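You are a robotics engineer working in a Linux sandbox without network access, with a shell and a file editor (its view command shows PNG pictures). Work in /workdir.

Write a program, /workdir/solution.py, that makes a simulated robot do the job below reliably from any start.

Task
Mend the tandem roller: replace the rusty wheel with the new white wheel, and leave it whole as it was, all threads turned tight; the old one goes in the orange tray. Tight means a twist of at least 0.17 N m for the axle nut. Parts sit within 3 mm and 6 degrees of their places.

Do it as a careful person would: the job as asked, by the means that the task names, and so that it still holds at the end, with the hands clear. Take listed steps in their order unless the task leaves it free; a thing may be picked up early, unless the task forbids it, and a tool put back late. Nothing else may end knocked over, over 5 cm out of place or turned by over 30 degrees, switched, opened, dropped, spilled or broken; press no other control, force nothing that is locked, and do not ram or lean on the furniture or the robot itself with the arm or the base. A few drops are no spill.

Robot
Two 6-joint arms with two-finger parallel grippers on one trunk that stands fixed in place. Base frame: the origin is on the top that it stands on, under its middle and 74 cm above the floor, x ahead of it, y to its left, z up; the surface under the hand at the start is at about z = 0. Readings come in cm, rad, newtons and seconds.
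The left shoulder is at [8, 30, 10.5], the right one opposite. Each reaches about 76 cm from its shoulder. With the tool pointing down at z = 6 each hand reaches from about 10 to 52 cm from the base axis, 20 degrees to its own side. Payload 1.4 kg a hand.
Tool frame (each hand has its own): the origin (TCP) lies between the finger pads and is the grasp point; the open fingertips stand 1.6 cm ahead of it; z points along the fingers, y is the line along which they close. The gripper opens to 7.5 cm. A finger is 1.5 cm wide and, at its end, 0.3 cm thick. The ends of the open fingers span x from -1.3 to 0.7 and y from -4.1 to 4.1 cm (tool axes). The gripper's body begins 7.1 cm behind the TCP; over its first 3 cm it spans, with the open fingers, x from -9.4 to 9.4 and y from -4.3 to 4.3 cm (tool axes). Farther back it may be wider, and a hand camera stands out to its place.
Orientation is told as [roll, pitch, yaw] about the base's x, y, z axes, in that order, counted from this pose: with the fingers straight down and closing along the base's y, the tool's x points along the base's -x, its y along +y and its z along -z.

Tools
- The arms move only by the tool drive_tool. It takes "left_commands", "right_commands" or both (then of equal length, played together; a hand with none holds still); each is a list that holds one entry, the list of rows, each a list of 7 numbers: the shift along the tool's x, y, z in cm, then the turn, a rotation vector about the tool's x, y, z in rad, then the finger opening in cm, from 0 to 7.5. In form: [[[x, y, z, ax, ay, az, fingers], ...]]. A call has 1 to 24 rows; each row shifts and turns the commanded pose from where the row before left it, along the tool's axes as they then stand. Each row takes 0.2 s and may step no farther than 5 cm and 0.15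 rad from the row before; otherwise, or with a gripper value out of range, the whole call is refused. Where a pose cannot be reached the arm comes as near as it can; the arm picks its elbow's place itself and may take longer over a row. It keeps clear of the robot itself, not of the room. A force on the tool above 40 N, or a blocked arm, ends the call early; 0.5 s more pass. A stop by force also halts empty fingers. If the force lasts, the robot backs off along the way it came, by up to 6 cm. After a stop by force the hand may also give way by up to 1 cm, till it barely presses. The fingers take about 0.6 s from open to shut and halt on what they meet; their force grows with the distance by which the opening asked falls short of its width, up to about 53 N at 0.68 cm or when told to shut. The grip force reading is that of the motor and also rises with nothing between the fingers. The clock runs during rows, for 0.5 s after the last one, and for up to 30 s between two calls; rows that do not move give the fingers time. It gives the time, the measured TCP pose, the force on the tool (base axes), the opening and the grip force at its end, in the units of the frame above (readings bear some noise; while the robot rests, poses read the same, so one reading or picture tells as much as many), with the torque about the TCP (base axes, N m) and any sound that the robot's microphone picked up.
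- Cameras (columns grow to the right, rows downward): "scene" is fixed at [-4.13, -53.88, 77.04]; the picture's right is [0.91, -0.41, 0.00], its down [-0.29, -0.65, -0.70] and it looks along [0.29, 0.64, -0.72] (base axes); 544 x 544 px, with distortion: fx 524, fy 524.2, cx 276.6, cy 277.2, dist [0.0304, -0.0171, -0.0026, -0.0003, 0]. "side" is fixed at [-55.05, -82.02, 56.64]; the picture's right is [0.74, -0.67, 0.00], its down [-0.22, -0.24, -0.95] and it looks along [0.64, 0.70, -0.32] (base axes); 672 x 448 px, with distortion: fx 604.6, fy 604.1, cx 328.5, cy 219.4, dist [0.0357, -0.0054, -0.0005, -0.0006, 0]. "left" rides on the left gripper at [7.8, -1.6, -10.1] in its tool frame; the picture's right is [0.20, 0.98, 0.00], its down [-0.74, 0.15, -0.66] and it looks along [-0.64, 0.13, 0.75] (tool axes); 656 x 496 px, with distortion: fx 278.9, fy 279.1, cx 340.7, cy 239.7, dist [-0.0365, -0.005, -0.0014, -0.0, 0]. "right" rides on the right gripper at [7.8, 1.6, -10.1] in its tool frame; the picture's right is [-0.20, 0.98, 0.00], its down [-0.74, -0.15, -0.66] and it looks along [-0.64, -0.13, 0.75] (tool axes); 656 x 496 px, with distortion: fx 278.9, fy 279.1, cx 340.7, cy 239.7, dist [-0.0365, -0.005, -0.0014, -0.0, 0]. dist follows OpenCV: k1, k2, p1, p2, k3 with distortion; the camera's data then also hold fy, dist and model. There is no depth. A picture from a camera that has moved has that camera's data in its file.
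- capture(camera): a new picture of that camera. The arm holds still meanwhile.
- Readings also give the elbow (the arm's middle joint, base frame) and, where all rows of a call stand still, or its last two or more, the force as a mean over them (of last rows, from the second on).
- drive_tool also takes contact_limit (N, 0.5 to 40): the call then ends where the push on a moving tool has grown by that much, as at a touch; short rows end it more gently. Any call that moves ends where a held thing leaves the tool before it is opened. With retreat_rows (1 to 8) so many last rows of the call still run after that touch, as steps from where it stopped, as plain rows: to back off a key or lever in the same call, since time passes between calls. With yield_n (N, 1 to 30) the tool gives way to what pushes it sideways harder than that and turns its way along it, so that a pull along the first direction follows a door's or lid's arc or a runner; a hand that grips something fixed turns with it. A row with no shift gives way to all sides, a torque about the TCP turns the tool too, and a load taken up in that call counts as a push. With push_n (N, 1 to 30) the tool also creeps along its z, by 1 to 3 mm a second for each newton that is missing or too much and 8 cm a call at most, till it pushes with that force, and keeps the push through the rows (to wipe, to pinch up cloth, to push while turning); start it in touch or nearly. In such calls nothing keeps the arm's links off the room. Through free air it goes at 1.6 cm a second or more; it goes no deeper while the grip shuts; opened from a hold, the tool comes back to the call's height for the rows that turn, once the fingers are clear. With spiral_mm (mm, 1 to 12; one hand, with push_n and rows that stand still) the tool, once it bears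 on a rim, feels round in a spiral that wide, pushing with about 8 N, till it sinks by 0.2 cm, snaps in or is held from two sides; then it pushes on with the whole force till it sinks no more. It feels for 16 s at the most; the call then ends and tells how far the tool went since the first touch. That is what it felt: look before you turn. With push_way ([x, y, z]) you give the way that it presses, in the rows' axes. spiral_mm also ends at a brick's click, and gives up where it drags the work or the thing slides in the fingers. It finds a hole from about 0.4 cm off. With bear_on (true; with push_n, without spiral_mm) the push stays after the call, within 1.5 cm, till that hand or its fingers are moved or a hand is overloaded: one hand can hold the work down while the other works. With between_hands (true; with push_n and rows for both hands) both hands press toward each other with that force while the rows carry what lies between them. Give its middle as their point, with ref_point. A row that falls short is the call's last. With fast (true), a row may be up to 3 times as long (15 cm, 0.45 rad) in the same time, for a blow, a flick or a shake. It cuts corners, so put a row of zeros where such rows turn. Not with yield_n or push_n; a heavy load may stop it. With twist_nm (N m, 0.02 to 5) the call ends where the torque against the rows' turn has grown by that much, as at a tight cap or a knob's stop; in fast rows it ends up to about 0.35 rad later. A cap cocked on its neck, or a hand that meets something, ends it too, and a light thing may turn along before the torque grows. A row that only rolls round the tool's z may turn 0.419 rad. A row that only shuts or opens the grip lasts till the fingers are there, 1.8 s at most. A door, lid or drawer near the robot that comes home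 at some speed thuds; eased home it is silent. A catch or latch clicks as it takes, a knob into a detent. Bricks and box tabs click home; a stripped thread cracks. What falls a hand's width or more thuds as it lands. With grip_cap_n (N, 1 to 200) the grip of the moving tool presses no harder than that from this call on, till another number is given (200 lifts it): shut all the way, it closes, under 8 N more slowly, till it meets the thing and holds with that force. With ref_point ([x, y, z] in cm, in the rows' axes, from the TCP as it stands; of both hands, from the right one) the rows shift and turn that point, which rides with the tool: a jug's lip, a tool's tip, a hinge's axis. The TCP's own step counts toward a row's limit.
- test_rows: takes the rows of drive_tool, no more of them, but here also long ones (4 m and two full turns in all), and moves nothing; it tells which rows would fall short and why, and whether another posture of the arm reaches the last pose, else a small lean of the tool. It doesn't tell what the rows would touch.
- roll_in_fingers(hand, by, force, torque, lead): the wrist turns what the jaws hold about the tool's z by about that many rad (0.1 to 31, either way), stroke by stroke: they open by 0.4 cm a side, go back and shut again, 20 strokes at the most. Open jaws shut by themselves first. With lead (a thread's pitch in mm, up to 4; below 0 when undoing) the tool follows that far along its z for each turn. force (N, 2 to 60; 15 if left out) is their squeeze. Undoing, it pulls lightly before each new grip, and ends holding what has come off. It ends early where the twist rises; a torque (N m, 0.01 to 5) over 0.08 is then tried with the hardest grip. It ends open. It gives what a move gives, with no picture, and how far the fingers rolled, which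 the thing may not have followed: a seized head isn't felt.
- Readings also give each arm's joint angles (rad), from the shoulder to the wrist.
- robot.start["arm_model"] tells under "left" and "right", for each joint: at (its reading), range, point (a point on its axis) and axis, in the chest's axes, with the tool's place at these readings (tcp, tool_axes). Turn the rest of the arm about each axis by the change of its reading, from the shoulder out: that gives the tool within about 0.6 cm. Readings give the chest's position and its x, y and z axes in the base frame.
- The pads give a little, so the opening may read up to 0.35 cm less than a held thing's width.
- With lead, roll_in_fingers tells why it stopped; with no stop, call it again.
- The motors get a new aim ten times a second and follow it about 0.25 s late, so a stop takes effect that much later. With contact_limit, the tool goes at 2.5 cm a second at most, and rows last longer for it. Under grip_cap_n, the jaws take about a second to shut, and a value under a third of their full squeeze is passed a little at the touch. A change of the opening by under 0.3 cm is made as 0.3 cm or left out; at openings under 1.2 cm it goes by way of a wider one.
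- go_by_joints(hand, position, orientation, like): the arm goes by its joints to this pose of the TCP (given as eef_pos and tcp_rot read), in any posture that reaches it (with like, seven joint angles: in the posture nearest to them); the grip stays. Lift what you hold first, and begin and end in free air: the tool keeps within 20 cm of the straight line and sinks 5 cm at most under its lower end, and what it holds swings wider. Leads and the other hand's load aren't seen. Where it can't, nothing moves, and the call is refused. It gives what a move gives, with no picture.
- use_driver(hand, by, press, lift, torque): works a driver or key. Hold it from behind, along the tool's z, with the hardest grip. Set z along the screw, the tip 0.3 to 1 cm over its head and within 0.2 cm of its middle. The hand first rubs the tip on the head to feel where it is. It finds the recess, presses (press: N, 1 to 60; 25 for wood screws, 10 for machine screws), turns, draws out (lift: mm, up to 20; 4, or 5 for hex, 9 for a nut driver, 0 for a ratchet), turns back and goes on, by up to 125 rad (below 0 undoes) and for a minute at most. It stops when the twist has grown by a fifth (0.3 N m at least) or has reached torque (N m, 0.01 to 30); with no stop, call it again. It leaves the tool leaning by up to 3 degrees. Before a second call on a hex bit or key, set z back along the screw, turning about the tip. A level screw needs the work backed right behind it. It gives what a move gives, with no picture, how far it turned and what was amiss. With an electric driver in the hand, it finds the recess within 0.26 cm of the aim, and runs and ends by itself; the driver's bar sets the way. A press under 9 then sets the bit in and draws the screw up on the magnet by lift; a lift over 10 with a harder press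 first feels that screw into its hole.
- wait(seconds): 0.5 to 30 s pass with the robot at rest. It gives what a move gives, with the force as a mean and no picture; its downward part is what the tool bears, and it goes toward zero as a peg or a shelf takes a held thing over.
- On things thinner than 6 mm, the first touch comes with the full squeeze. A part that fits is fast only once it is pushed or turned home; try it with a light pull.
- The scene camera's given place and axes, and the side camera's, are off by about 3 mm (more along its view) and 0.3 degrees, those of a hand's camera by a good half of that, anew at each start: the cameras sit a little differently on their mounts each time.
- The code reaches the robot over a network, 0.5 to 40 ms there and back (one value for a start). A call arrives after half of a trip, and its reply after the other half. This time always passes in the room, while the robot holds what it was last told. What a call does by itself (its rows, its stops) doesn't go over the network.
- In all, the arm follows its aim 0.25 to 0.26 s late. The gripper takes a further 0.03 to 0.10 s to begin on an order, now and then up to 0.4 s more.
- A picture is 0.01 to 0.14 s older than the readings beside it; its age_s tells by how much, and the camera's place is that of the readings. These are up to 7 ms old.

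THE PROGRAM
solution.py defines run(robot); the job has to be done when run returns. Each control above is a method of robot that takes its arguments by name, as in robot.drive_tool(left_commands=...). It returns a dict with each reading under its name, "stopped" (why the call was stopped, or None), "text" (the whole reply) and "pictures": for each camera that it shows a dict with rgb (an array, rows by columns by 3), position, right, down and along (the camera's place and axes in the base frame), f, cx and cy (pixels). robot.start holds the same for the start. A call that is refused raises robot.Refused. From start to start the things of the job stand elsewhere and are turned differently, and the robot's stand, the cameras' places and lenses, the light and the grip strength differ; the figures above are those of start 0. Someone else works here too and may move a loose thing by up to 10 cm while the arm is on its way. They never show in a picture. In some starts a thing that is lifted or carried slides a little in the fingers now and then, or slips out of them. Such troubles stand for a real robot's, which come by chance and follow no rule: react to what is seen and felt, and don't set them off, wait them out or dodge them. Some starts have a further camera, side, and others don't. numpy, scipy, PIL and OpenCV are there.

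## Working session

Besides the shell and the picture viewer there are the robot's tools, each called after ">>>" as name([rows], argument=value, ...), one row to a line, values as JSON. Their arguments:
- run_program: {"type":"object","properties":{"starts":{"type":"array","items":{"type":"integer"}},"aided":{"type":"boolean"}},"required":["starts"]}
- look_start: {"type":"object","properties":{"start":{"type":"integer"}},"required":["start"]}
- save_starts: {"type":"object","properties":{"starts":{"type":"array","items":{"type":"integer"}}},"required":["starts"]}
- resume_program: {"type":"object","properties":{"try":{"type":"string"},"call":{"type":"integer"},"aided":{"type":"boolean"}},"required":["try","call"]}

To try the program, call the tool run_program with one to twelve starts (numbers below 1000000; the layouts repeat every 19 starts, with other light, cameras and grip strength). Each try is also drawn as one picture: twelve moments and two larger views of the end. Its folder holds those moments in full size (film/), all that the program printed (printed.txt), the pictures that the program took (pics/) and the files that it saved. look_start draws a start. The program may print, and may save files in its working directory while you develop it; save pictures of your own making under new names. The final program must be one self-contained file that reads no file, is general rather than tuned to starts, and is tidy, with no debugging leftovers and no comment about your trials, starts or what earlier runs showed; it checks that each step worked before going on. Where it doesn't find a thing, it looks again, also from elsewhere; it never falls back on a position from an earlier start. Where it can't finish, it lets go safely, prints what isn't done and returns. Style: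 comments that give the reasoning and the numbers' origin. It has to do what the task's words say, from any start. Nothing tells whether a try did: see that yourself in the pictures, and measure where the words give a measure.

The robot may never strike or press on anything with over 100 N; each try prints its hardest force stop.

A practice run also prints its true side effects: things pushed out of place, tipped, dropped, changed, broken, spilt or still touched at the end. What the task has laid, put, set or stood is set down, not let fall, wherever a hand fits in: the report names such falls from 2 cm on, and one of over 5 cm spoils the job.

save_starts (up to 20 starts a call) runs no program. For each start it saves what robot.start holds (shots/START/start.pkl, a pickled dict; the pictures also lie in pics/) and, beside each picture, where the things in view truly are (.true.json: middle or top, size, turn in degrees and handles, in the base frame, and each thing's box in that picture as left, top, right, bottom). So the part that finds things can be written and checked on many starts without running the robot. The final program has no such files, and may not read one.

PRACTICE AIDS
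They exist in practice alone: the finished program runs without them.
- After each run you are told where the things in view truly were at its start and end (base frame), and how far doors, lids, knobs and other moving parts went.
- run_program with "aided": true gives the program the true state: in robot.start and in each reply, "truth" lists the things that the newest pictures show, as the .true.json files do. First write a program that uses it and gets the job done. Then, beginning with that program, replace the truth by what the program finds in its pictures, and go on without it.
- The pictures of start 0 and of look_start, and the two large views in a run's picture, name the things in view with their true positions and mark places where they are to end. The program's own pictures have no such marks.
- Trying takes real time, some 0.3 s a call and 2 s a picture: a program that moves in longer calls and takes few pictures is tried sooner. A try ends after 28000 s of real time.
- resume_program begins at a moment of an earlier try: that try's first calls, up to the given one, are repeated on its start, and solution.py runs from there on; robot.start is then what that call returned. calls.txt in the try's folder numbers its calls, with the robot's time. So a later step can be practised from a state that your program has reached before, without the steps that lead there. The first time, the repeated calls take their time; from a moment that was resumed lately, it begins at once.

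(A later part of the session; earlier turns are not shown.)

```bash
cd /workdir; python3 -c "
import json,glob,pickle
for s in range(19):
    d=pickle.load(open(f'shots/{s}/start.pkl','rb'))
    print('==',s, list(d['pictures']), d['left_eef_pos'], d['right_eef_pos'], d['chest position'], d['pictures']['scene']['position'], d['pictures']['scene']['f'], d['pictures']['scene']['rgb'].shape, d['pictures']['left']['f'],d['pictures']['left']['rgb'].shape)
    t=json.load(open(f'shots/{s}/pics/000_scene.true.json'))
    for o in t['things']:
        if 'centre' in o: print('   ',o['name'],o['centre'],o['size'],o['yaw'],o['tilt'], 'box' in o)
"
```

```text
== 0 ['scene', 'right', 'left', 'side'] [39.77, 29.47, 11.39] [39.84, -29.5, 12.15] [0.01, -0.0, 10.49] [ -4.13 -53.88  77.04] 524.0 (544, 544, 3) 278.9 (496, 656, 3)
    white wheel [32.8, 4.6, 2.4] [4.8, 4.8, 1.6] -90.0 0 True
    white wheel [18.0, 23.2, 0.8] [4.8, 4.8, 1.6] -49.0 0 True
    side plate [33.5, 1.0, 4.1] [17.0, 4.2, 1.6] -90.0 0 True
    axle nut [32.8, 4.6, 4.2] [2.4, 2.4, 1.3] -90.0 0 True
    axle nut [32.8, -2.6, 4.2] [2.4, 2.4, 1.3] -90.0 0 True
    rusty wheel [32.8, -2.6, 2.4] [4.8, 4.8, 1.6] -90.0 0 True
    orange tray [32.8, -22.5, 1.5] [12.0, 15.0, 3.0] -90.0 0 True
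    plate gasket [35.8, -43.5, 2.0] [19.8, 4.8, 0.3] 0.0 0 True
    parts board [33.8, -46.5, 0.9] [16.0, 29.0, 1.8] -90.0 0 True
    plate nut [22.0, -40.7, 1.5] [2.4, 2.4, 1.3] -90.0 0 True
    backplate [35.8, -50.7, 2.1] [19.4, 4.4, 0.6] 0.0 0 False
    plate nut [22.0, -46.3, 1.5] [2.4, 2.4, 1.3] -90.0 0 False
    thumb turn [22.0, -52.1, 1.9] [3.0, 3.0, 2.1] -90.0 0 False
    leaflet [59.7, 1.9, 13.3] [42.0, 19.3, 26.5] -90.0 0 True
    door offcut [37.8, -69.0, 3.2] [21.0, 12.0, 6.3] -90.0 0 False
== 1 ['scene', 'right', 'left', 'side'] [39.57, 29.4, 11.54] [39.76, -29.4, 12.2] [0.01, 0.02, 10.5] [11.37 25.58 92.52] 645.4 (544, 544, 3) 278.9 (496, 656, 3)
    white wheel [37.8, 9.6, 2.4] [4.8, 4.8, 1.6] -90.0 0 True
    white wheel [26.7, 9.3, 0.8] [4.8, 4.8, 1.6] -147.0 0 True
    side plate [38.5, 6.0, 4.1] [17.0, 4.2, 1.6] -90.0 0 True
    axle nut [37.8, 9.6, 4.2] [2.4, 2.4, 1.3] -90.0 0 True
    axle nut [37.8, 2.4, 4.2] [2.4, 2.4, 1.3] -90.0 0 True
    rusty wheel [37.8, 2.4, 2.4] [4.8, 4.8, 1.6] -90.0 0 True
    plate gasket [40.8, -38.5, 2.0] [19.8, 4.8, 0.3] 0.0 0 True
    orange tray [37.8, -17.5, 1.5] [12.0, 15.0, 3.0] -90.0 0 True
    parts board [38.8, -41.5, 0.9] [16.0, 29.0, 1.8] -90.0 0 True
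    plate nut [27.0, -35.7, 1.5] [2.4, 2.4, 1.3] -90.0 0 True
    backplate [40.8, -45.7, 2.1] [19.4, 4.4, 0.6] 0.0 0 True
    plate nut [27.0, -41.3, 1.5] [2.4, 2.4, 1.3] -90.0 0 True
    thumb turn [27.0, -47.1, 1.9] [3.0, 3.0, 2.1] -90.0 0 True
    leaflet [61.5, -1.4, 13.3] [42.0, 19.3, 26.5] -91.0 0 True
    door offcut [42.8, -64.0, 3.2] [21.0, 12.0, 6.3] -90.0 0 True
== 2 ['scene', 'right', 'left', 'side'] [39.71, 29.43, 13.13] [39.81, -29.51, 12.18] [-0.0, -0.0, 10.51] [-23.   -64.64  63.58] 515.0 (544, 544, 3) 278.9 (496, 656, 3)
    white wheel [27.8, 4.6, 2.4] [4.8, 4.8, 1.6] -90.0 0 True
    white wheel [12.4, 9.2, 0.8] [4.8, 4.8, 1.6] 175.0 0 True
    side plate [28.5, 1.0, 4.1] [17.0, 4.2, 1.6] -90.0 0 True
    axle nut [27.8, 4.6, 4.2] [2.4, 2.4, 1.3] -90.0 0 True
    axle nut [27.8, -2.6, 4.2] [2.4, 2.4, 1.3] -90.0 0 True
    rusty wheel [27.8, -2.6, 2.4] [4.8, 4.8, 1.6] -90.0 0 True
    orange tray [27.8, -22.5, 1.5] [12.0, 15.0, 3.0] -90.0 0 True
    leaflet [50.8, 13.8, 13.3] [42.0, 19.3, 26.5] -90.0 0 True
    plate gasket [30.8, -43.5, 2.0] [19.8, 4.8, 0.3] 0.0 0 True
    parts board [28.8, -46.5, 0.9] [16.0, 29.0, 1.8] -90.0 0 True
    backplate [30.8, -50.7, 2.1] [19.4, 4.4, 0.6] 0.0 0 True
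    plate nut [17.0, -40.7, 1.5] [2.4, 2.4, 1.3] -90.0 0 True
    plate nut [17.0, -46.3, 1.5] [2.4, 2.4, 1.3] -90.0 0 True
    door offcut [32.8, -69.0, 3.2] [21.0, 12.0, 6.3] -90.0 0 False
    leaflet [53.9, -69.0, 13.3] [42.0, 19.3, 26.5] -90.0 0 False
== 3 ['scene', 'right', 'left', 'side'] [39.84, 29.44, 12.07] [39.89, -29.52, 12.67] [-0.01, 0.01, 10.5] [-61.84  69.39  78.51] 726.9 (544, 544, 3) 278.9 (496, 656, 3)
    white wheel [32.8, 4.6, 2.4] [4.8, 4.8, 1.6] -90.0 0 True
    white wheel [13.1, 2.0, 0.8] [4.8, 4.8, 1.6] 92.0 0 True
    side plate [33.5, 1.0, 4.1] [17.0, 4.2, 1.6] -90.0 0 True
    axle nut [32.8, 4.6, 4.2] [2.4, 2.4, 1.3] -90.0 0 True
    axle nut [32.8, -2.6, 4.2] [2.4, 2.4, 1.3] -90.0 0 True
    rusty wheel [32.8, -2.6, 2.4] [4.8, 4.8, 1.6] -90.0 0 True
    orange tray [32.8, -22.5, 1.5] [12.0, 15.0, 3.0] -90.0 0 True
    plate gasket [35.8, -43.5, 2.0] [19.8, 4.8, 0.3] 0.0 0 True
    parts board [33.8, -46.5, 0.9] [16.0, 29.0, 1.8] -90.0 0 True
    backplate [35.8, -50.7, 2.1] [19.4, 4.4, 0.6] 0.0 0 True
    leaflet [54.3, 7.4, 13.3] [42.0, 19.3, 26.5] -85.0 0 True
    door offcut [37.8, -69.0, 3.2] [21.0, 12.0, 6.3] -90.0 0 True
    leaflet [58.9, -69.0, 13.3] [42.0, 19.3, 26.5] -90.0 0 True
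== 4 ['scene', 'right', 'left', 'side'] [39.77, 29.38, 10.9] [39.9, -29.44, 12.21] [0.0, -0.01, 10.51] [-13.78 -43.65  77.5 ] 726.9 (544, 544, 3) 278.9 (496, 656, 3)
    white wheel [32.8, 14.6, 2.4] [4.8, 4.8, 1.6] -90.0 0 True
    white wheel [42.8, 15.4, 0.8] [4.8, 4.8, 1.6] -155.0 0 True
    side plate [33.5, 11.0, 4.1] [17.0, 4.2, 1.6] -90.0 0 True
    axle nut [32.8, 14.6, 4.2] [2.4, 2.4, 1.3] -90.0 0 True
    axle nut [32.8, 7.4, 4.2] [2.4, 2.4, 1.3] -90.0 0 True
    rusty wheel [32.8, 7.4, 2.4] [4.8, 4.8, 1.6] -90.0 0 True
    plate gasket [35.8, -33.5, 2.0] [19.8, 4.8, 0.3] 0.0 0 True
    parts board [33.8, -36.5, 0.9] [16.0, 29.0, 1.8] -90.0 0 True
    backplate [35.8, -40.7, 2.1] [19.4, 4.4, 0.6] 0.0 0 False
    plate nut [22.0, -30.7, 1.5] [2.4, 2.4, 1.3] -90.0 0 False
    leaflet [59.3, 19.6, 13.3] [42.0, 19.3, 26.5] -91.0 0 True
    orange tray [32.8, -12.5, 1.5] [12.0, 15.0, 3.0] -90.0 0 True
    plate nut [22.0, -36.3, 1.5] [2.4, 2.4, 1.3] -90.0 0 False
    thumb turn [22.0, -42.1, 1.9] [3.0, 3.0, 2.1] -90.0 0 False
    door offcut [37.8, -59.0, 3.2] [21.0, 12.0, 6.3] -90.0 0 False
== 5 ['scene', 'right', 'left', 'side'] [39.76, 29.47, 11.4] [39.77, -29.46, 12.18] [-0.0, 0.02, 10.51] [-18.33  45.98  70.49] 690.8 (544, 544, 3) 278.9 (496, 656, 3)
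    white wheel [27.8, 4.6, 2.4] [4.8, 4.8, 1.6] -90.0 0 True
    white wheel [35.9, 10.5, 0.8] [4.8, 4.8, 1.6] 82.0 0 True
    side plate [28.5, 1.0, 4.1] [17.0, 4.2, 1.6] -90.0 0 True
    axle nut [27.8, 4.6, 4.2] [2.4, 2.4, 1.3] -90.0 0 True
    axle nut [27.8, -2.6, 4.2] [2.4, 2.4, 1.3] -90.0 0 True
    rusty wheel [27.8, -2.6, 2.4] [4.8, 4.8, 1.6] -90.0 0 True
    orange tray [27.8, -22.5, 1.5] [12.0, 15.0, 3.0] -90.0 0 True
    plate gasket [30.8, -43.5, 2.0] [19.8, 4.8, 0.3] 0.0 0 True
    parts board [28.8, -46.5, 0.9] [16.0, 29.0, 1.8] -90.0 0 True
    backplate [30.8, -50.7, 2.1] [19.4, 4.4, 0.6] 0.0 0 True
    plate nut [17.0, -40.7, 1.5] [2.4, 2.4, 1.3] -90.0 0 False
    leaflet [53.2, 2.9, 13.3] [42.0, 19.3, 26.5] -89.0 0 True
    plate nut [17.0, -46.3, 1.5] [2.4, 2.4, 1.3] -90.0 0 False
    thumb turn [17.0, -52.1, 1.9] [3.0, 3.0, 2.1] -90.0 0 False
    door offcut [32.8, -69.0, 3.2] [21.0, 12.0, 6.3] -90.0 0 True
== 6 ['scene', 'right', 'left', 'side'] [38.78, 21.97, 12.66] [39.81, -29.53, 12.23] [0.0, -0.01, 10.51] [-12.06  34.    82.33] 726.9 (544, 544, 3) 278.9 (496, 656, 3)
    white wheel [32.8, 4.6, 2.4] [4.8, 4.8, 1.6] -90.0 0 True
    white wheel [21.1, 6.3, 0.8] [4.8, 4.8, 1.6] -80.0 0 True
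    side plate [33.5, 1.0, 4.1] [17.0, 4.2, 1.6] -90.0 0 True
    axle nut [32.8, 4.6, 4.2] [2.4, 2.4, 1.3] -90.0 0 True
    axle nut [32.8, -2.6, 4.2] [2.4, 2.4, 1.3] -90.0 0 True
    rusty wheel [32.8, -2.6, 2.4] [4.8, 4.8, 1.6] -90.0 0 True
    orange tray [32.8, -22.5, 1.5] [12.0, 15.0, 3.0] -90.0 0 True
    plate gasket [35.8, -43.5, 2.0] [19.8, 4.8, 0.3] 0.0 0 True
    leaflet [53.9, 11.8, 13.3] [42.0, 19.3, 26.5] -77.0 0 True
    parts board [33.8, -46.5, 0.9] [16.0, 29.0, 1.8] -90.0 0 True
    plate nut [22.0, -40.7, 1.5] [2.4, 2.4, 1.3] -90.0 0 True
    backplate [35.8, -50.7, 2.1] [19.4, 4.4, 0.6] 0.0 0 True
    plate nut [22.0, -46.3, 1.5] [2.4, 2.4, 1.3] -90.0 0 True
    door offcut [37.8, -69.0, 3.2] [21.0, 12.0, 6.3] -90.0 0 True
    leaflet [58.9, -69.0, 13.3] [42.0, 19.3, 26.5] -90.0 0 True
== 7 ['scene', 'right', 'left', 'side'] [39.77, 29.43, 11.45] [39.79, -29.48, 12.21] [-0.02, 0.0, 10.51] [-13.17  45.61  75.84] 726.9 (544, 544, 3) 278.9 (496, 656, 3)
    white wheel [37.8, 4.6, 2.4] [4.8, 4.8, 1.6] -90.0 0 True
    white wheel [26.6, -4.2, 0.8] [4.8, 4.8, 1.6] -7.0 0 True
    side plate [38.5, 1.0, 4.1] [17.0, 4.2, 1.6] -90.0 0 True
    axle nut [37.8, 4.6, 4.2] [2.4, 2.4, 1.3] -90.0 0 True
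    axle nut [37.8, -2.6, 4.2] [2.4, 2.4, 1.3] -90.0 0 True
    rusty wheel [37.8, -2.6, 2.4] [4.8, 4.8, 1.6] -90.0 0 True
    orange tray [37.8, -22.5, 1.5] [12.0, 15.0, 3.0] -90.0 0 True
    plate gasket [40.8, -43.5, 2.0] [19.8, 4.8, 0.3] 0.0 0 True
    plate nut [27.0, -40.7, 1.5] [2.4, 2.4, 1.3] -90.0 0 True
    parts board [38.8, -46.5, 0.9] [16.0, 29.0, 1.8] -90.0 0 True
    backplate [40.8, -50.7, 2.1] [19.4, 4.4, 0.6] 0.0 0 True
    plate nut [27.0, -46.3, 1.5] [2.4, 2.4, 1.3] -90.0 0 True
    thumb turn [27.0, -52.1, 1.9] [3.0, 3.0, 2.1] -90.0 0 True
    leaflet [60.5, -7.4, 13.3] [42.0, 19.3, 26.5] -94.0 0 True
    door offcut [42.8, -69.0, 3.2] [21.0, 12.0, 6.3] -90.0 0 True
== 8 ['scene', 'right', 'left', 'side'] [39.77, 29.49, 11.47] [39.77, -29.53, 12.19] [0.0, -0.0, 10.5] [-35.94 -70.38  91.79] 726.9 (544, 544, 3) 278.9 (496, 656, 3)
    white wheel [32.8, 4.6, 2.4] [4.8, 4.8, 1.6] -90.0 0 True
    white wheel [22.0, 16.6, 0.8] [4.8, 4.8, 1.6] 46.0 0 True
    side plate [33.5, 1.0, 4.1] [17.0, 4.2, 1.6] -90.0 0 True
    axle nut [32.8, 4.6, 4.2] [2.4, 2.4, 1.3] -90.0 0 True
    axle nut [32.8, -2.6, 4.2] [2.4, 2.4, 1.3] -90.0 0 True
    rusty wheel [32.8, -2.6, 2.4] [4.8, 4.8, 1.6] -90.0 0 True
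    orange tray [32.8, -22.5, 1.5] [12.0, 15.0, 3.0] -90.0 0 True
    plate gasket [35.8, -43.5, 2.0] [19.8, 4.8, 0.3] 0.0 0 True
    parts board [33.8, -46.5, 0.9] [16.0, 29.0, 1.8] -90.0 0 True
    plate nut [22.0, -40.7, 1.5] [2.4, 2.4, 1.3] -90.0 0 True
    backplate [35.8, -50.7, 2.1] [19.4, 4.4, 0.6] 0.0 0 True
    plate nut [22.0, -46.3, 1.5] [2.4, 2.4, 1.3] -90.0 0 True
    leaflet [57.4, 6.4, 13.3] [42.0, 19.3, 26.5] -97.0 0 True
    thumb turn [22.0, -52.1, 1.9] [3.0, 3.0, 2.1] -90.0 0 True
    door offcut [37.8, -69.0, 3.2] [21.0, 12.0, 6.3] -90.0 0 False
== 9 ['scene', 'right', 'left', 'side'] [39.71, 29.46, 11.39] [39.73, -29.49, 12.17] [0.01, -0.01, 10.5] [-11.72  42.18  83.26] 659.6 (544, 544, 3) 278.9 (496, 656, 3)
    white wheel [32.8, 4.6, 2.4] [4.8, 4.8, 1.6] -90.0 0 True
    white wheel [23.2, 21.3, 0.8] [4.8, 4.8, 1.6] 55.0 0 True
    side plate [33.5, 1.0, 4.1] [17.0, 4.2, 1.6] -90.0 0 True
    axle nut [32.8, 4.6, 4.2] [2.4, 2.4, 1.3] -90.0 0 True
    axle nut [32.8, -2.6, 4.2] [2.4, 2.4, 1.3] -90.0 0 True
    rusty wheel [32.8, -2.6, 2.4] [4.8, 4.8, 1.6] -90.0 0 True
    orange tray [32.8, -22.5, 1.5] [12.0, 15.0, 3.0] -90.0 0 True
    plate gasket [35.8, -43.5, 2.0] [19.8, 4.8, 0.3] 0.0 0 True
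    parts board [33.8, -46.5, 0.9] [16.0, 29.0, 1.8] -90.0 0 True
    plate nut [22.0, -40.7, 1.5] [2.4, 2.4, 1.3] -90.0 0 True
    backplate [35.8, -50.7, 2.1] [19.4, 4.4, 0.6] 0.0 0 True
    leaflet [53.0, -7.9, 13.3] [42.0, 19.3, 26.5] -91.0 0 True
    plate nut [22.0, -46.3, 1.5] [2.4, 2.4, 1.3] -90.0 0 True
    door offcut [37.8, -69.0, 3.2] [21.0, 12.0, 6.3] -90.0 0 True
    leaflet [58.9, -69.0, 13.3] [42.0, 19.3, 26.5] -90.0 0 True
== 10 ['scene', 'right', 'left', 'side'] [39.72, 29.47, 11.43] [39.79, -29.46, 12.18] [0.0, 0.02, 10.48] [-11.77 -45.87  81.64] 663.0 (544, 544, 3) 278.9 (496, 656, 3)
    white wheel [37.8, 9.6, 2.4] [4.8, 4.8, 1.6] -90.0 0 True
    white wheel [25.5, 11.7, 0.8] [4.8, 4.8, 1.6] 63.0 0 True
    side plate [38.5, 6.0, 4.1] [17.0, 4.2, 1.6] -90.0 0 True
    axle nut [37.8, 9.6, 4.2] [2.4, 2.4, 1.3] -90.0 0 True
    axle nut [37.8, 2.4, 4.2] [2.4, 2.4, 1.3] -90.0 0 True
    rusty wheel [37.8, 2.4, 2.4] [4.8, 4.8, 1.6] -90.0 0 True
    plate gasket [40.8, -38.5, 2.0] [19.8, 4.8, 0.3] 0.0 0 True
    orange tray [37.8, -17.5, 1.5] [12.0, 15.0, 3.0] -90.0 0 True
    parts board [38.8, -41.5, 0.9] [16.0, 29.0, 1.8] -90.0 0 True
    plate nut [27.0, -35.7, 1.5] [2.4, 2.4, 1.3] -90.0 0 False
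    backplate [40.8, -45.7, 2.1] [19.4, 4.4, 0.6] 0.0 0 False
    leaflet [56.1, 17.3, 13.3] [42.0, 19.3, 26.5] -91.0 0 True
    plate nut [27.0, -41.3, 1.5] [2.4, 2.4, 1.3] -90.0 0 False
    thumb turn [27.0, -47.1, 1.9] [3.0, 3.0, 2.1] -90.0 0 False
    door offcut [42.8, -64.0, 3.2] [21.0, 12.0, 6.3] -90.0 0 False
== 11 ['scene', 'right', 'left', 'side'] [39.79, 29.48, 11.48] [39.77, -29.5, 12.19] [0.0, 0.01, 10.5] [ -5.02 -57.04  73.57] 572.9 (544, 544, 3) 278.9 (496, 656, 3)
    white wheel [32.8, 14.6, 2.4] [4.8, 4.8, 1.6] -90.0 0 True
    white wheel [21.5, 8.7, 0.8] [4.8, 4.8, 1.6] -63.0 0 True
    side plate [33.5, 11.0, 4.1] [17.0, 4.2, 1.6] -90.0 0 True
    axle nut [32.8, 14.6, 4.2] [2.4, 2.4, 1.3] -90.0 0 True
    axle nut [32.8, 7.4, 4.2] [2.4, 2.4, 1.3] -90.0 0 True
    rusty wheel [32.8, 7.4, 2.4] [4.8, 4.8, 1.6] -90.0 0 True
    plate gasket [35.8, -33.5, 2.0] [19.8, 4.8, 0.3] 0.0 0 True
    parts board [33.8, -36.5, 0.9] [16.0, 29.0, 1.8] -90.0 0 True
    backplate [35.8, -40.7, 2.1] [19.4, 4.4, 0.6] 0.0 0 True
    plate nut [22.0, -30.7, 1.5] [2.4, 2.4, 1.3] -90.0 0 True
    orange tray [32.8, -12.5, 1.5] [12.0, 15.0, 3.0] -90.0 0 True
    plate nut [22.0, -36.3, 1.5] [2.4, 2.4, 1.3] -90.0 0 False
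    leaflet [55.9, 14.2, 13.3] [42.0, 19.3, 26.5] -84.0 0 True
    thumb turn [22.0, -42.1, 1.9] [3.0, 3.0, 2.1] -90.0 0 False
    door offcut [37.8, -59.0, 3.2] [21.0, 12.0, 6.3] -90.0 0 False
== 12 ['scene', 'right', 'left', 'side'] [38.87, 21.95, 12.91] [39.84, -29.42, 12.17] [0.02, -0.01, 10.51] [-33.21  44.95  67.21] 573.8 (544, 544, 3) 278.9 (496, 656, 3)
    white wheel [32.8, 14.6, 2.4] [4.8, 4.8, 1.6] -90.0 0 True
    white wheel [17.8, 8.9, 0.8] [4.8, 4.8, 1.6] 7.0 0 True
    side plate [33.5, 11.0, 4.1] [17.0, 4.2, 1.6] -90.0 0 True
    axle nut [32.8, 14.6, 4.2] [2.4, 2.4, 1.3] -90.0 0 True
    axle nut [32.8, 7.4, 4.2] [2.4, 2.4, 1.3] -90.0 0 True
    rusty wheel [32.8, 7.4, 2.4] [4.8, 4.8, 1.6] -90.0 0 True
    plate gasket [35.8, -33.5, 2.0] [19.8, 4.8, 0.3] 0.0 0 True
    leaflet [52.4, 20.5, 13.3] [42.0, 19.3, 26.5] -75.0 0 True
    parts board [33.8, -36.5, 0.9] [16.0, 29.0, 1.8] -90.0 0 True
    backplate [35.8, -40.7, 2.1] [19.4, 4.4, 0.6] 0.0 0 True
    plate nut [22.0, -30.7, 1.5] [2.4, 2.4, 1.3] -90.0 0 True
    orange tray [32.8, -12.5, 1.5] [12.0, 15.0, 3.0] -90.0 0 True
    plate nut [22.0, -36.3, 1.5] [2.4, 2.4, 1.3] -90.0 0 True
    thumb turn [22.0, -42.1, 1.9] [3.0, 3.0, 2.1] -90.0 0 True
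    door offcut [37.8, -59.0, 3.2] [21.0, 12.0, 6.3] -90.0 0 True
== 13 ['scene', 'right', 'left', 'side'] [39.78, 29.39, 11.42] [39.81, -29.52, 13.14] [0.0, 0.01, 10.49] [-13.74 -38.08  84.4 ] 563.2 (544, 544, 3) 278.9 (496, 656, 3)
    white wheel [27.8, 4.6, 2.4] [4.8, 4.8, 1.6] -90.0 0 True
    white wheel [19.9, 23.0, 0.8] [4.8, 4.8, 1.6] -100.0 0 True
    side plate [28.5, 1.0, 4.1] [17.0, 4.2, 1.6] -90.0 0 True
    axle nut [27.8, 4.6, 4.2] [2.4, 2.4, 1.3] -90.0 0 True
    axle nut [27.8, -2.6, 4.2] [2.4, 2.4, 1.3] -90.0 0 True
    rusty wheel [27.8, -2.6, 2.4] [4.8, 4.8, 1.6] -90.0 0 True
    orange tray [27.8, -22.5, 1.5] [12.0, 15.0, 3.0] -90.0 0 True
    plate gasket [30.8, -43.5, 2.0] [19.8, 4.8, 0.3] 0.0 0 True
    parts board [28.8, -46.5, 0.9] [16.0, 29.0, 1.8] -90.0 0 True
    backplate [30.8, -50.7, 2.1] [19.4, 4.4, 0.6] 0.0 0 False
    plate nut [17.0, -40.7, 1.5] [2.4, 2.4, 1.3] -90.0 0 True
    plate nut [17.0, -46.3, 1.5] [2.4, 2.4, 1.3] -90.0 0 False
    leaflet [51.3, -0.5, 13.3] [42.0, 19.3, 26.5] -92.0 0 True
    thumb turn [17.0, -52.1, 1.9] [3.0, 3.0, 2.1] -90.0 0 False
    door offcut [32.8, -69.0, 3.2] [21.0, 12.0, 6.3] -90.0 0 False
    leaflet [53.9, -69.0, 13.3] [42.0, 19.3, 26.5] -90.0 0 False
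== 14 ['scene', 'right', 'left', 'side'] [30.63, 29.47, 12.1] [39.82, -29.47, 12.24] [0.0, -0.0, 10.51] [-15.39 -42.96  80.73] 621.5 (544, 544, 3) 278.9 (496, 656, 3)
    white wheel [27.8, 9.6, 2.4] [4.8, 4.8, 1.6] -90.0 0 True
    white wheel [22.0, 30.0, 0.8] [4.8, 4.8, 1.6] -60.0 0 True
    side plate [28.5, 6.0, 4.1] [17.0, 4.2, 1.6] -90.0 0 True
    axle nut [27.8, 9.6, 4.2] [2.4, 2.4, 1.3] -90.0 0 True
    axle nut [27.8, 2.4, 4.2] [2.4, 2.4, 1.3] -90.0 0 True
    rusty wheel [27.8, 2.4, 2.4] [4.8, 4.8, 1.6] -90.0 0 True
    plate gasket [30.8, -38.5, 2.0] [19.8, 4.8, 0.3] 0.0 0 True
    parts board [28.8, -41.5, 0.9] [16.0, 29.0, 1.8] -90.0 0 True
    orange tray [27.8, -17.5, 1.5] [12.0, 15.0, 3.0] -90.0 0 True
    backplate [30.8, -45.7, 2.1] [19.4, 4.4, 0.6] 0.0 0 False
    leaflet [47.6, 3.3, 13.3] [42.0, 19.3, 26.5] -90.0 0 True
    door offcut [32.8, -64.0, 3.2] [21.0, 12.0, 6.3] -90.0 0 False
    leaflet [53.9, -64.0, 13.3] [42.0, 19.3, 26.5] -90.0 0 False
== 15 ['scene', 'right', 'left', 'side'] [39.71, 29.48, 11.43] [39.78, -29.53, 12.2] [-0.01, 0.01, 10.49] [-45.04  71.87  82.49] 726.9 (544, 544, 3) 278.9 (496, 656, 3)
    white wheel [32.8, 4.6, 2.4] [4.8, 4.8, 1.6] -90.0 0 True
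    white wheel [25.5, -7.5, 0.8] [4.8, 4.8, 1.6] -108.0 0 True
    side plate [33.5, 1.0, 4.1] [17.0, 4.2, 1.6] -90.0 0 True
    axle nut [32.8, 4.6, 4.2] [2.4, 2.4, 1.3] -90.0 0 True
    axle nut [32.8, -2.6, 4.2] [2.4, 2.4, 1.3] -90.0 0 True
    rusty wheel [32.8, -2.6, 2.4] [4.8, 4.8, 1.6] -90.0 0 True
    orange tray [32.8, -22.5, 1.5] [12.0, 15.0, 3.0] -90.0 0 True
    plate gasket [35.8, -43.5, 2.0] [19.8, 4.8, 0.3] 0.0 0 True
    parts board [33.8, -46.5, 0.9] [16.0, 29.0, 1.8] -90.0 0 True
    plate nut [22.0, -40.7, 1.5] [2.4, 2.4, 1.3] -90.0 0 True
    backplate [35.8, -50.7, 2.1] [19.4, 4.4, 0.6] 0.0 0 True
    leaflet [54.8, 9.5, 13.3] [42.0, 19.3, 26.5] -89.0 0 True
    plate nut [22.0, -46.3, 1.5] [2.4, 2.4, 1.3] -90.0 0 False
    door offcut [37.8, -69.0, 3.2] [21.0, 12.0, 6.3] -90.0 0 True
    leaflet [58.9, -69.0, 13.3] [42.0, 19.3, 26.5] -90.0 0 True
== 16 ['scene', 'right', 'left', 'side'] [39.87, 29.5, 11.91] [39.73, -29.48, 12.58] [-0.01, -0.0, 10.48] [-18.97  67.1   59.51] 518.3 (544, 544, 3) 278.9 (496, 656, 3)
    white wheel [27.8, 4.6, 2.4] [4.8, 4.8, 1.6] -90.0 0 True
    white wheel [11.0, 7.1, 0.8] [4.8, 4.8, 1.6] -127.0 0 True
    side plate [28.5, 1.0, 4.1] [17.0, 4.2, 1.6] -90.0 0 True
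    axle nut [27.8, 4.6, 4.2] [2.4, 2.4, 1.3] -90.0 0 True
    axle nut [27.8, -2.6, 4.2] [2.4, 2.4, 1.3] -90.0 0 True
    rusty wheel [27.8, -2.6, 2.4] [4.8, 4.8, 1.6] -90.0 0 True
    orange tray [27.8, -22.5, 1.5] [12.0, 15.0, 3.0] -90.0 0 True
    plate gasket [30.8, -43.5, 2.0] [19.8, 4.8, 0.3] 0.0 0 True
    parts board [28.8, -46.5, 0.9] [16.0, 29.0, 1.8] -90.0 0 True
    backplate [30.8, -50.7, 2.1] [19.4, 4.4, 0.6] 0.0 0 True
    plate nut [17.0, -40.7, 1.5] [2.4, 2.4, 1.3] -90.0 0 True
    leaflet [51.0, 0.0, 13.3] [42.0, 19.3, 26.5] -91.0 0 True
    door offcut [32.8, -69.0, 3.2] [21.0, 12.0, 6.3] -90.0 0 True
    leaflet [53.9, -69.0, 13.3] [42.0, 19.3, 26.5] -90.0 0 True
== 17 ['scene', 'right', 'left', 'side'] [39.73, 29.49, 11.42] [39.83, -29.54, 12.18] [-0.0, 0.0, 10.49] [-24.69 -43.62  74.06] 726.9 (544, 544, 3) 278.9 (496, 656, 3)
    white wheel [37.8, 9.6, 2.4] [4.8, 4.8, 1.6] -90.0 0 True
    white wheel [21.5, 18.6, 0.8] [4.8, 4.8, 1.6] 46.0 0 True
    side plate [38.5, 6.0, 4.1] [17.0, 4.2, 1.6] -90.0 0 True
    axle nut [37.8, 9.6, 4.2] [2.4, 2.4, 1.3] -90.0 0 True
    axle nut [37.8, 2.4, 4.2] [2.4, 2.4, 1.3] -90.0 0 True
    rusty wheel [37.8, 2.4, 2.4] [4.8, 4.8, 1.6] -90.0 0 True
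    plate gasket [40.8, -38.5, 2.0] [19.8, 4.8, 0.3] 0.0 0 False
    orange tray [37.8, -17.5, 1.5] [12.0, 15.0, 3.0] -90.0 0 True
    parts board [38.8, -41.5, 0.9] [16.0, 29.0, 1.8] -90.0 0 True
    plate nut [27.0, -35.7, 1.5] [2.4, 2.4, 1.3] -90.0 0 True
    backplate [40.8, -45.7, 2.1] [19.4, 4.4, 0.6] 0.0 0 False
    plate nut [27.0, -41.3, 1.5] [2.4, 2.4, 1.3] -90.0 0 False
    thumb turn [27.0, -47.1, 1.9] [3.0, 3.0, 2.1] -90.0 0 False
    leaflet [62.1, 10.3, 13.3] [42.0, 19.3, 26.5] -94.0 0 True
    door offcut [42.8, -64.0, 3.2] [21.0, 12.0, 6.3] -90.0 0 False
== 18 ['scene', 'right', 'left', 'side'] [30.61, 29.39, 11.59] [39.84, -29.45, 12.17] [-0.01, -0.01, 10.49] [  3.07 -46.37  85.54] 663.7 (544, 544, 3) 278.9 (496, 656, 3)
    white wheel [27.8, 9.6, 2.4] [4.8, 4.8, 1.6] -90.0 0 True
    white wheel [16.4, 13.4, 0.8] [4.8, 4.8, 1.6] -51.0 0 True
    side plate [28.5, 6.0, 4.1] [17.0, 4.2, 1.6] -90.0 0 True
    axle nut [27.8, 9.6, 4.2] [2.4, 2.4, 1.3] -90.0 0 True
    axle nut [27.8, 2.4, 4.2] [2.4, 2.4, 1.3] -90.0 0 True
    rusty wheel [27.8, 2.4, 2.4] [4.8, 4.8, 1.6] -90.0 0 True
    plate gasket [30.8, -38.5, 2.0] [19.8, 4.8, 0.3] 0.0 0 False
    parts board [28.8, -41.5, 0.9] [16.0, 29.0, 1.8] -90.0 0 True
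    orange tray [27.8, -17.5, 1.5] [12.0, 15.0, 3.0] -90.0 0 True
    backplate [30.8, -45.7, 2.1] [19.4, 4.4, 0.6] 0.0 0 False
    leaflet [49.0, 16.2, 13.3] [42.0, 19.3, 26.5] -75.0 0 True
    plate nut [17.0, -35.7, 1.5] [2.4, 2.4, 1.3] -90.0 0 False
    plate nut [17.0, -41.3, 1.5] [2.4, 2.4, 1.3] -90.0 0 False
    thumb turn [17.0, -47.1, 1.9] [3.0, 3.0, 2.1] -90.0 0 False
    door offcut [32.8, -64.0, 3.2] [21.0, 12.0, 6.3] -90.0 0 False
```

```bash
cd /workdir; mkdir -p tmp; python3 -c "
import pickle,numpy as np,cv2
ims=[]
for s in range(19):
    d=pickle.load(open(f'shots/{s}/start.pkl','rb'))
    im=cv2.resize(d['pictures']['scene']['rgb'],(544,544))[:,:,::-1].copy()
    cv2.putText(im,str(s),(5,25),0,0.8,(0,0,255),2)
    ims.append(im)
ims.append(ims[0]*0)
for k in range(0,20,6):
    g=ims[k:k+6]
    while len(g)<6: g.append(ims[0]*0)
    cv2.imwrite(f'tmp/m{k//6}.png',np.vstack([np.hstack(g[:3]),np.hstack(g[3:])]))
"
```

```text
(no output)
```

View /workdir/tmp/m0.png

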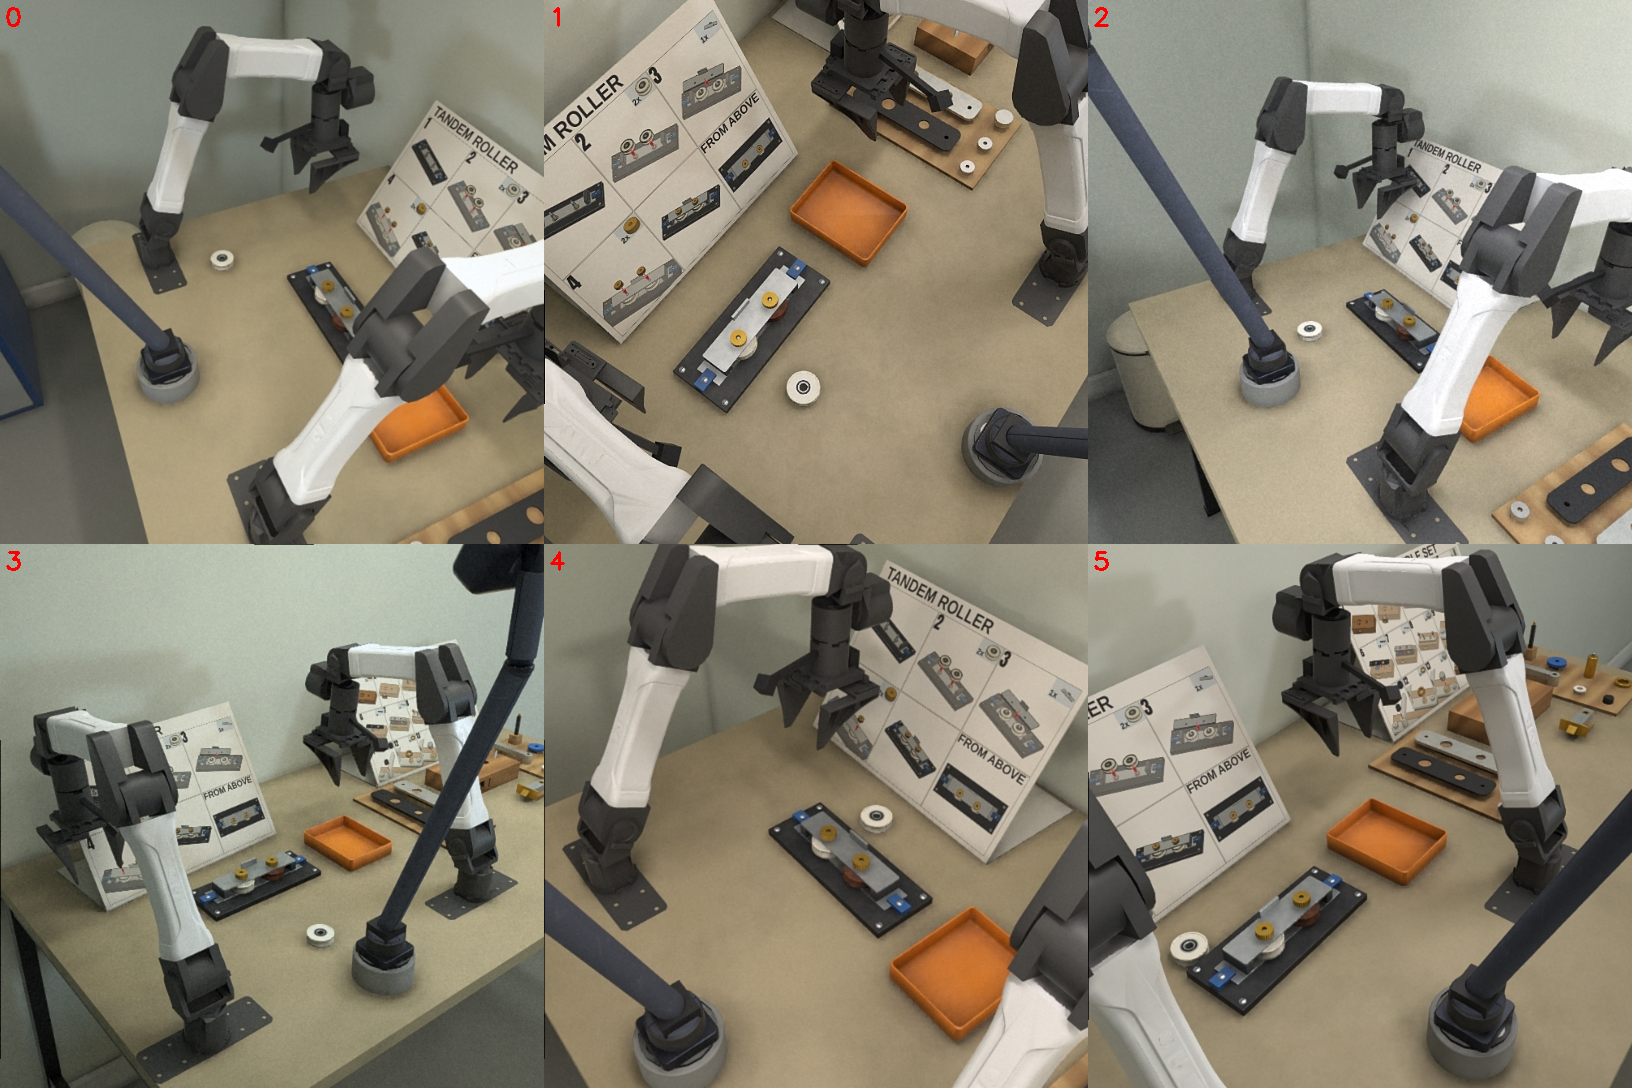

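View /workdir/tmp/m1.png

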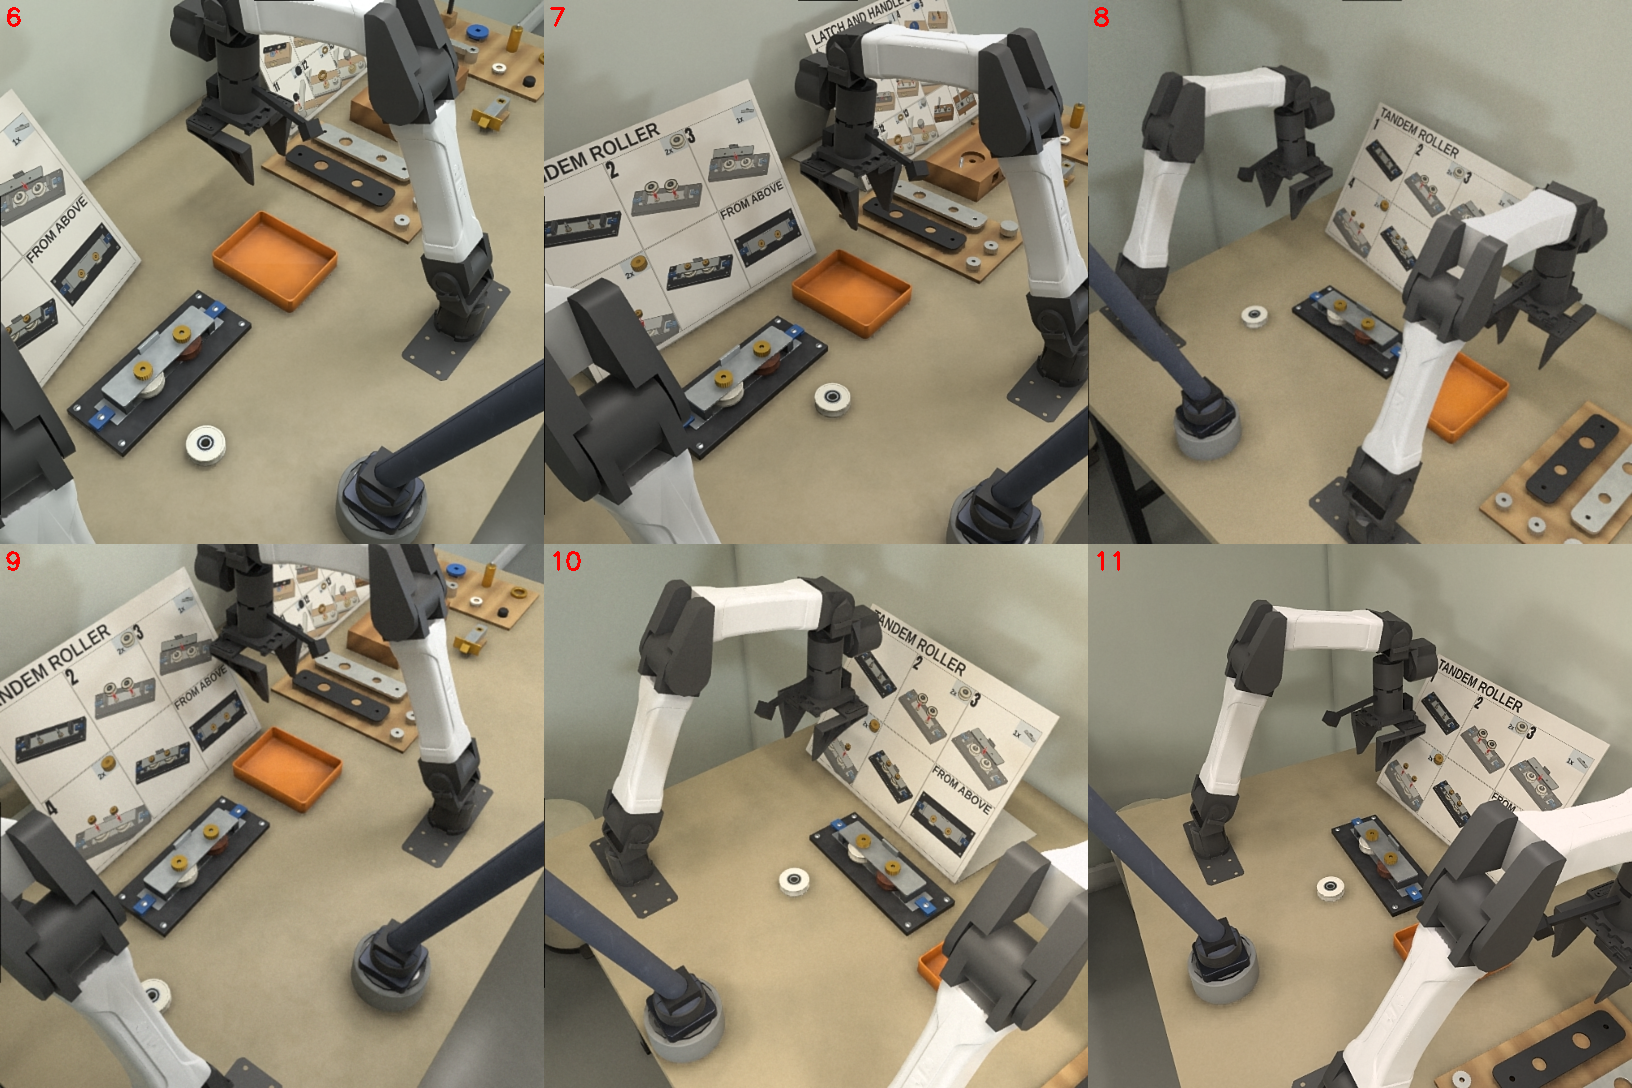

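View /workdir/tmp/m2.png

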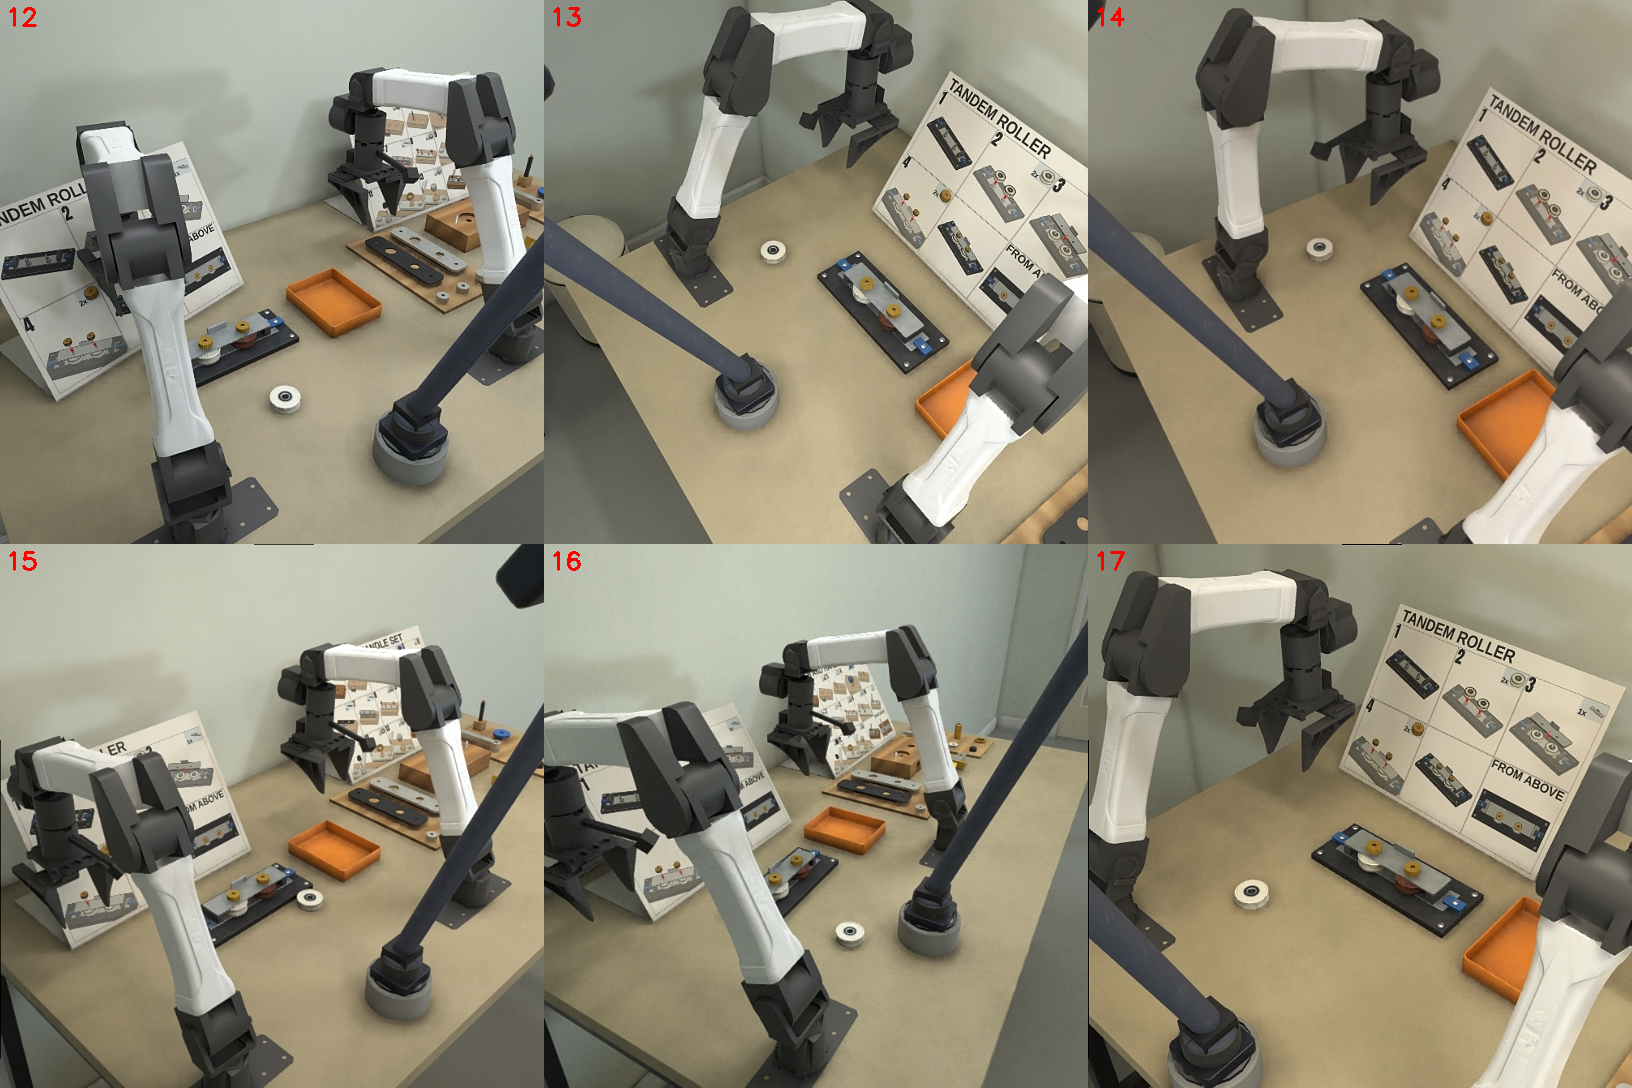

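```bash
cd /workdir; cat > lib0.py <<'EOF'
import numpy as np, cv2, pickle, time
from scipy.spatial.transform import Rotation as Rot
R0=np.diag([-1.,1.,-1.])
def rpy2R(r): return Rot.from_euler('xyz',r).as_matrix()@R0
def R2rpy(R): return Rot.from_matrix(R@R0).as_euler('xyz')
def down(yaw_deg,pitch=0,roll=0): return Rot.from_euler('z',yaw_deg,degrees=True).as_matrix()@rpy2R(np.radians([roll,pitch,0]))
LOG=[]
class Arm:
    def __init__(s,robot,h):
        s.robot=robot; s.h=h; s.r=robot.start; s.grip=7.5
        s.cp,s.cR=s.p.copy(),s.R.copy()
    @property
    def p(s): return np.array(s.r[s.h+'_eef_pos'])
    @property
    def R(s): return rpy2R(s.r[s.h+'_tcp_rot'])
    def rows(s,p0,R0_,p,R,step=4.,ang=.14,nmin=1):
        rv=Rot.from_matrix(R0_.T@R).as_rotvec()
        n=max(nmin,int(np.ceil(max(np.linalg.norm(p-p0)/step,np.linalg.norm(rv)/ang))))
        out=[];Rc=R0_
        for i in range(n):
            out.append([*(Rc.T@(p-p0)/n),*(rv/n),s.grip]); Rc=Rc@Rot.from_rotvec(rv/n).as_matrix()
        return [[float(x) for x in r] for r in out]
    def drive(s,rows,**k):
        s.r=s.robot.drive_tool(**{s.h+'_commands':[rows]},**k); return s.r
    def go(s,p,R,step=4.,**k):
        p=np.array(p,float)
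        rows=s.rows(s.cp,s.cR,p,R,step)
        for i in range(0,len(rows),24): s.drive(rows[i:i+24],**k)
        s.cp,s.cR=p,R
        s.show()
    def show(s,tag=''):
        print(tag,s.h,'t',s.r['time_s'],'cmd',s.cp.round(2),'err',(s.p-s.cp).round(2),'rot',np.degrees(Rot.from_matrix(s.R@s.cR.T).as_rotvec()).round(2),'F',s.r[s.h+'_wrist_force'],'T',s.r[s.h+'_wrist_torque'],'w',s.r[s.h+'_gripper_width'],s.r[s.h+'_grasp_force'],s.r['stopped'],list(s.r.get('pictures',{})))
    def snap(s,name,cam=None):
        r=s.robot.capture(camera=cam or s.h)
        pickle.dump(r,open(name+'.pkl','wb'))
        return r
EOF
cat lib0.py > solution.py; cat >> solution.py <<'EOF'
def run(robot):
    A=Arm(robot,'right'); L=Arm(robot,'left')
    A.go([33,-15,18],down(0)); print(A.r['text']); print(A.r.keys())
    A.drive([[0,0,0,0,0,0,7.5]]); A.show('zero')
    A.drive([[0,0,0,0,0,0,7.5]]); A.show('zero')
    A.go([33,1,18],down(0)); r=A.snap('a'); print(r['text'],r.keys())
    A.go([33,1,10],down(0)); A.snap('b')
    A.go([30,-2.6,8],down(0)); A.snap('c')
    A.go([32.8,-2.6,8],down(90)); A.snap('d')
    A.go([32.8,-2.6,8],down(150)); A.snap('e')
    A.go([32.8,-2.6,8],down(45)); A.snap('f')
    A.go([32.8,1,18],down(0,-35)); A.snap('g')
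    A.go([42,1,18],down(0,-45)); A.snap('h')
    A.go([30,1,6],down(0,-45)); A.snap('i')
    A.snap('s','scene')
EOF
```

```text
(no output)
```

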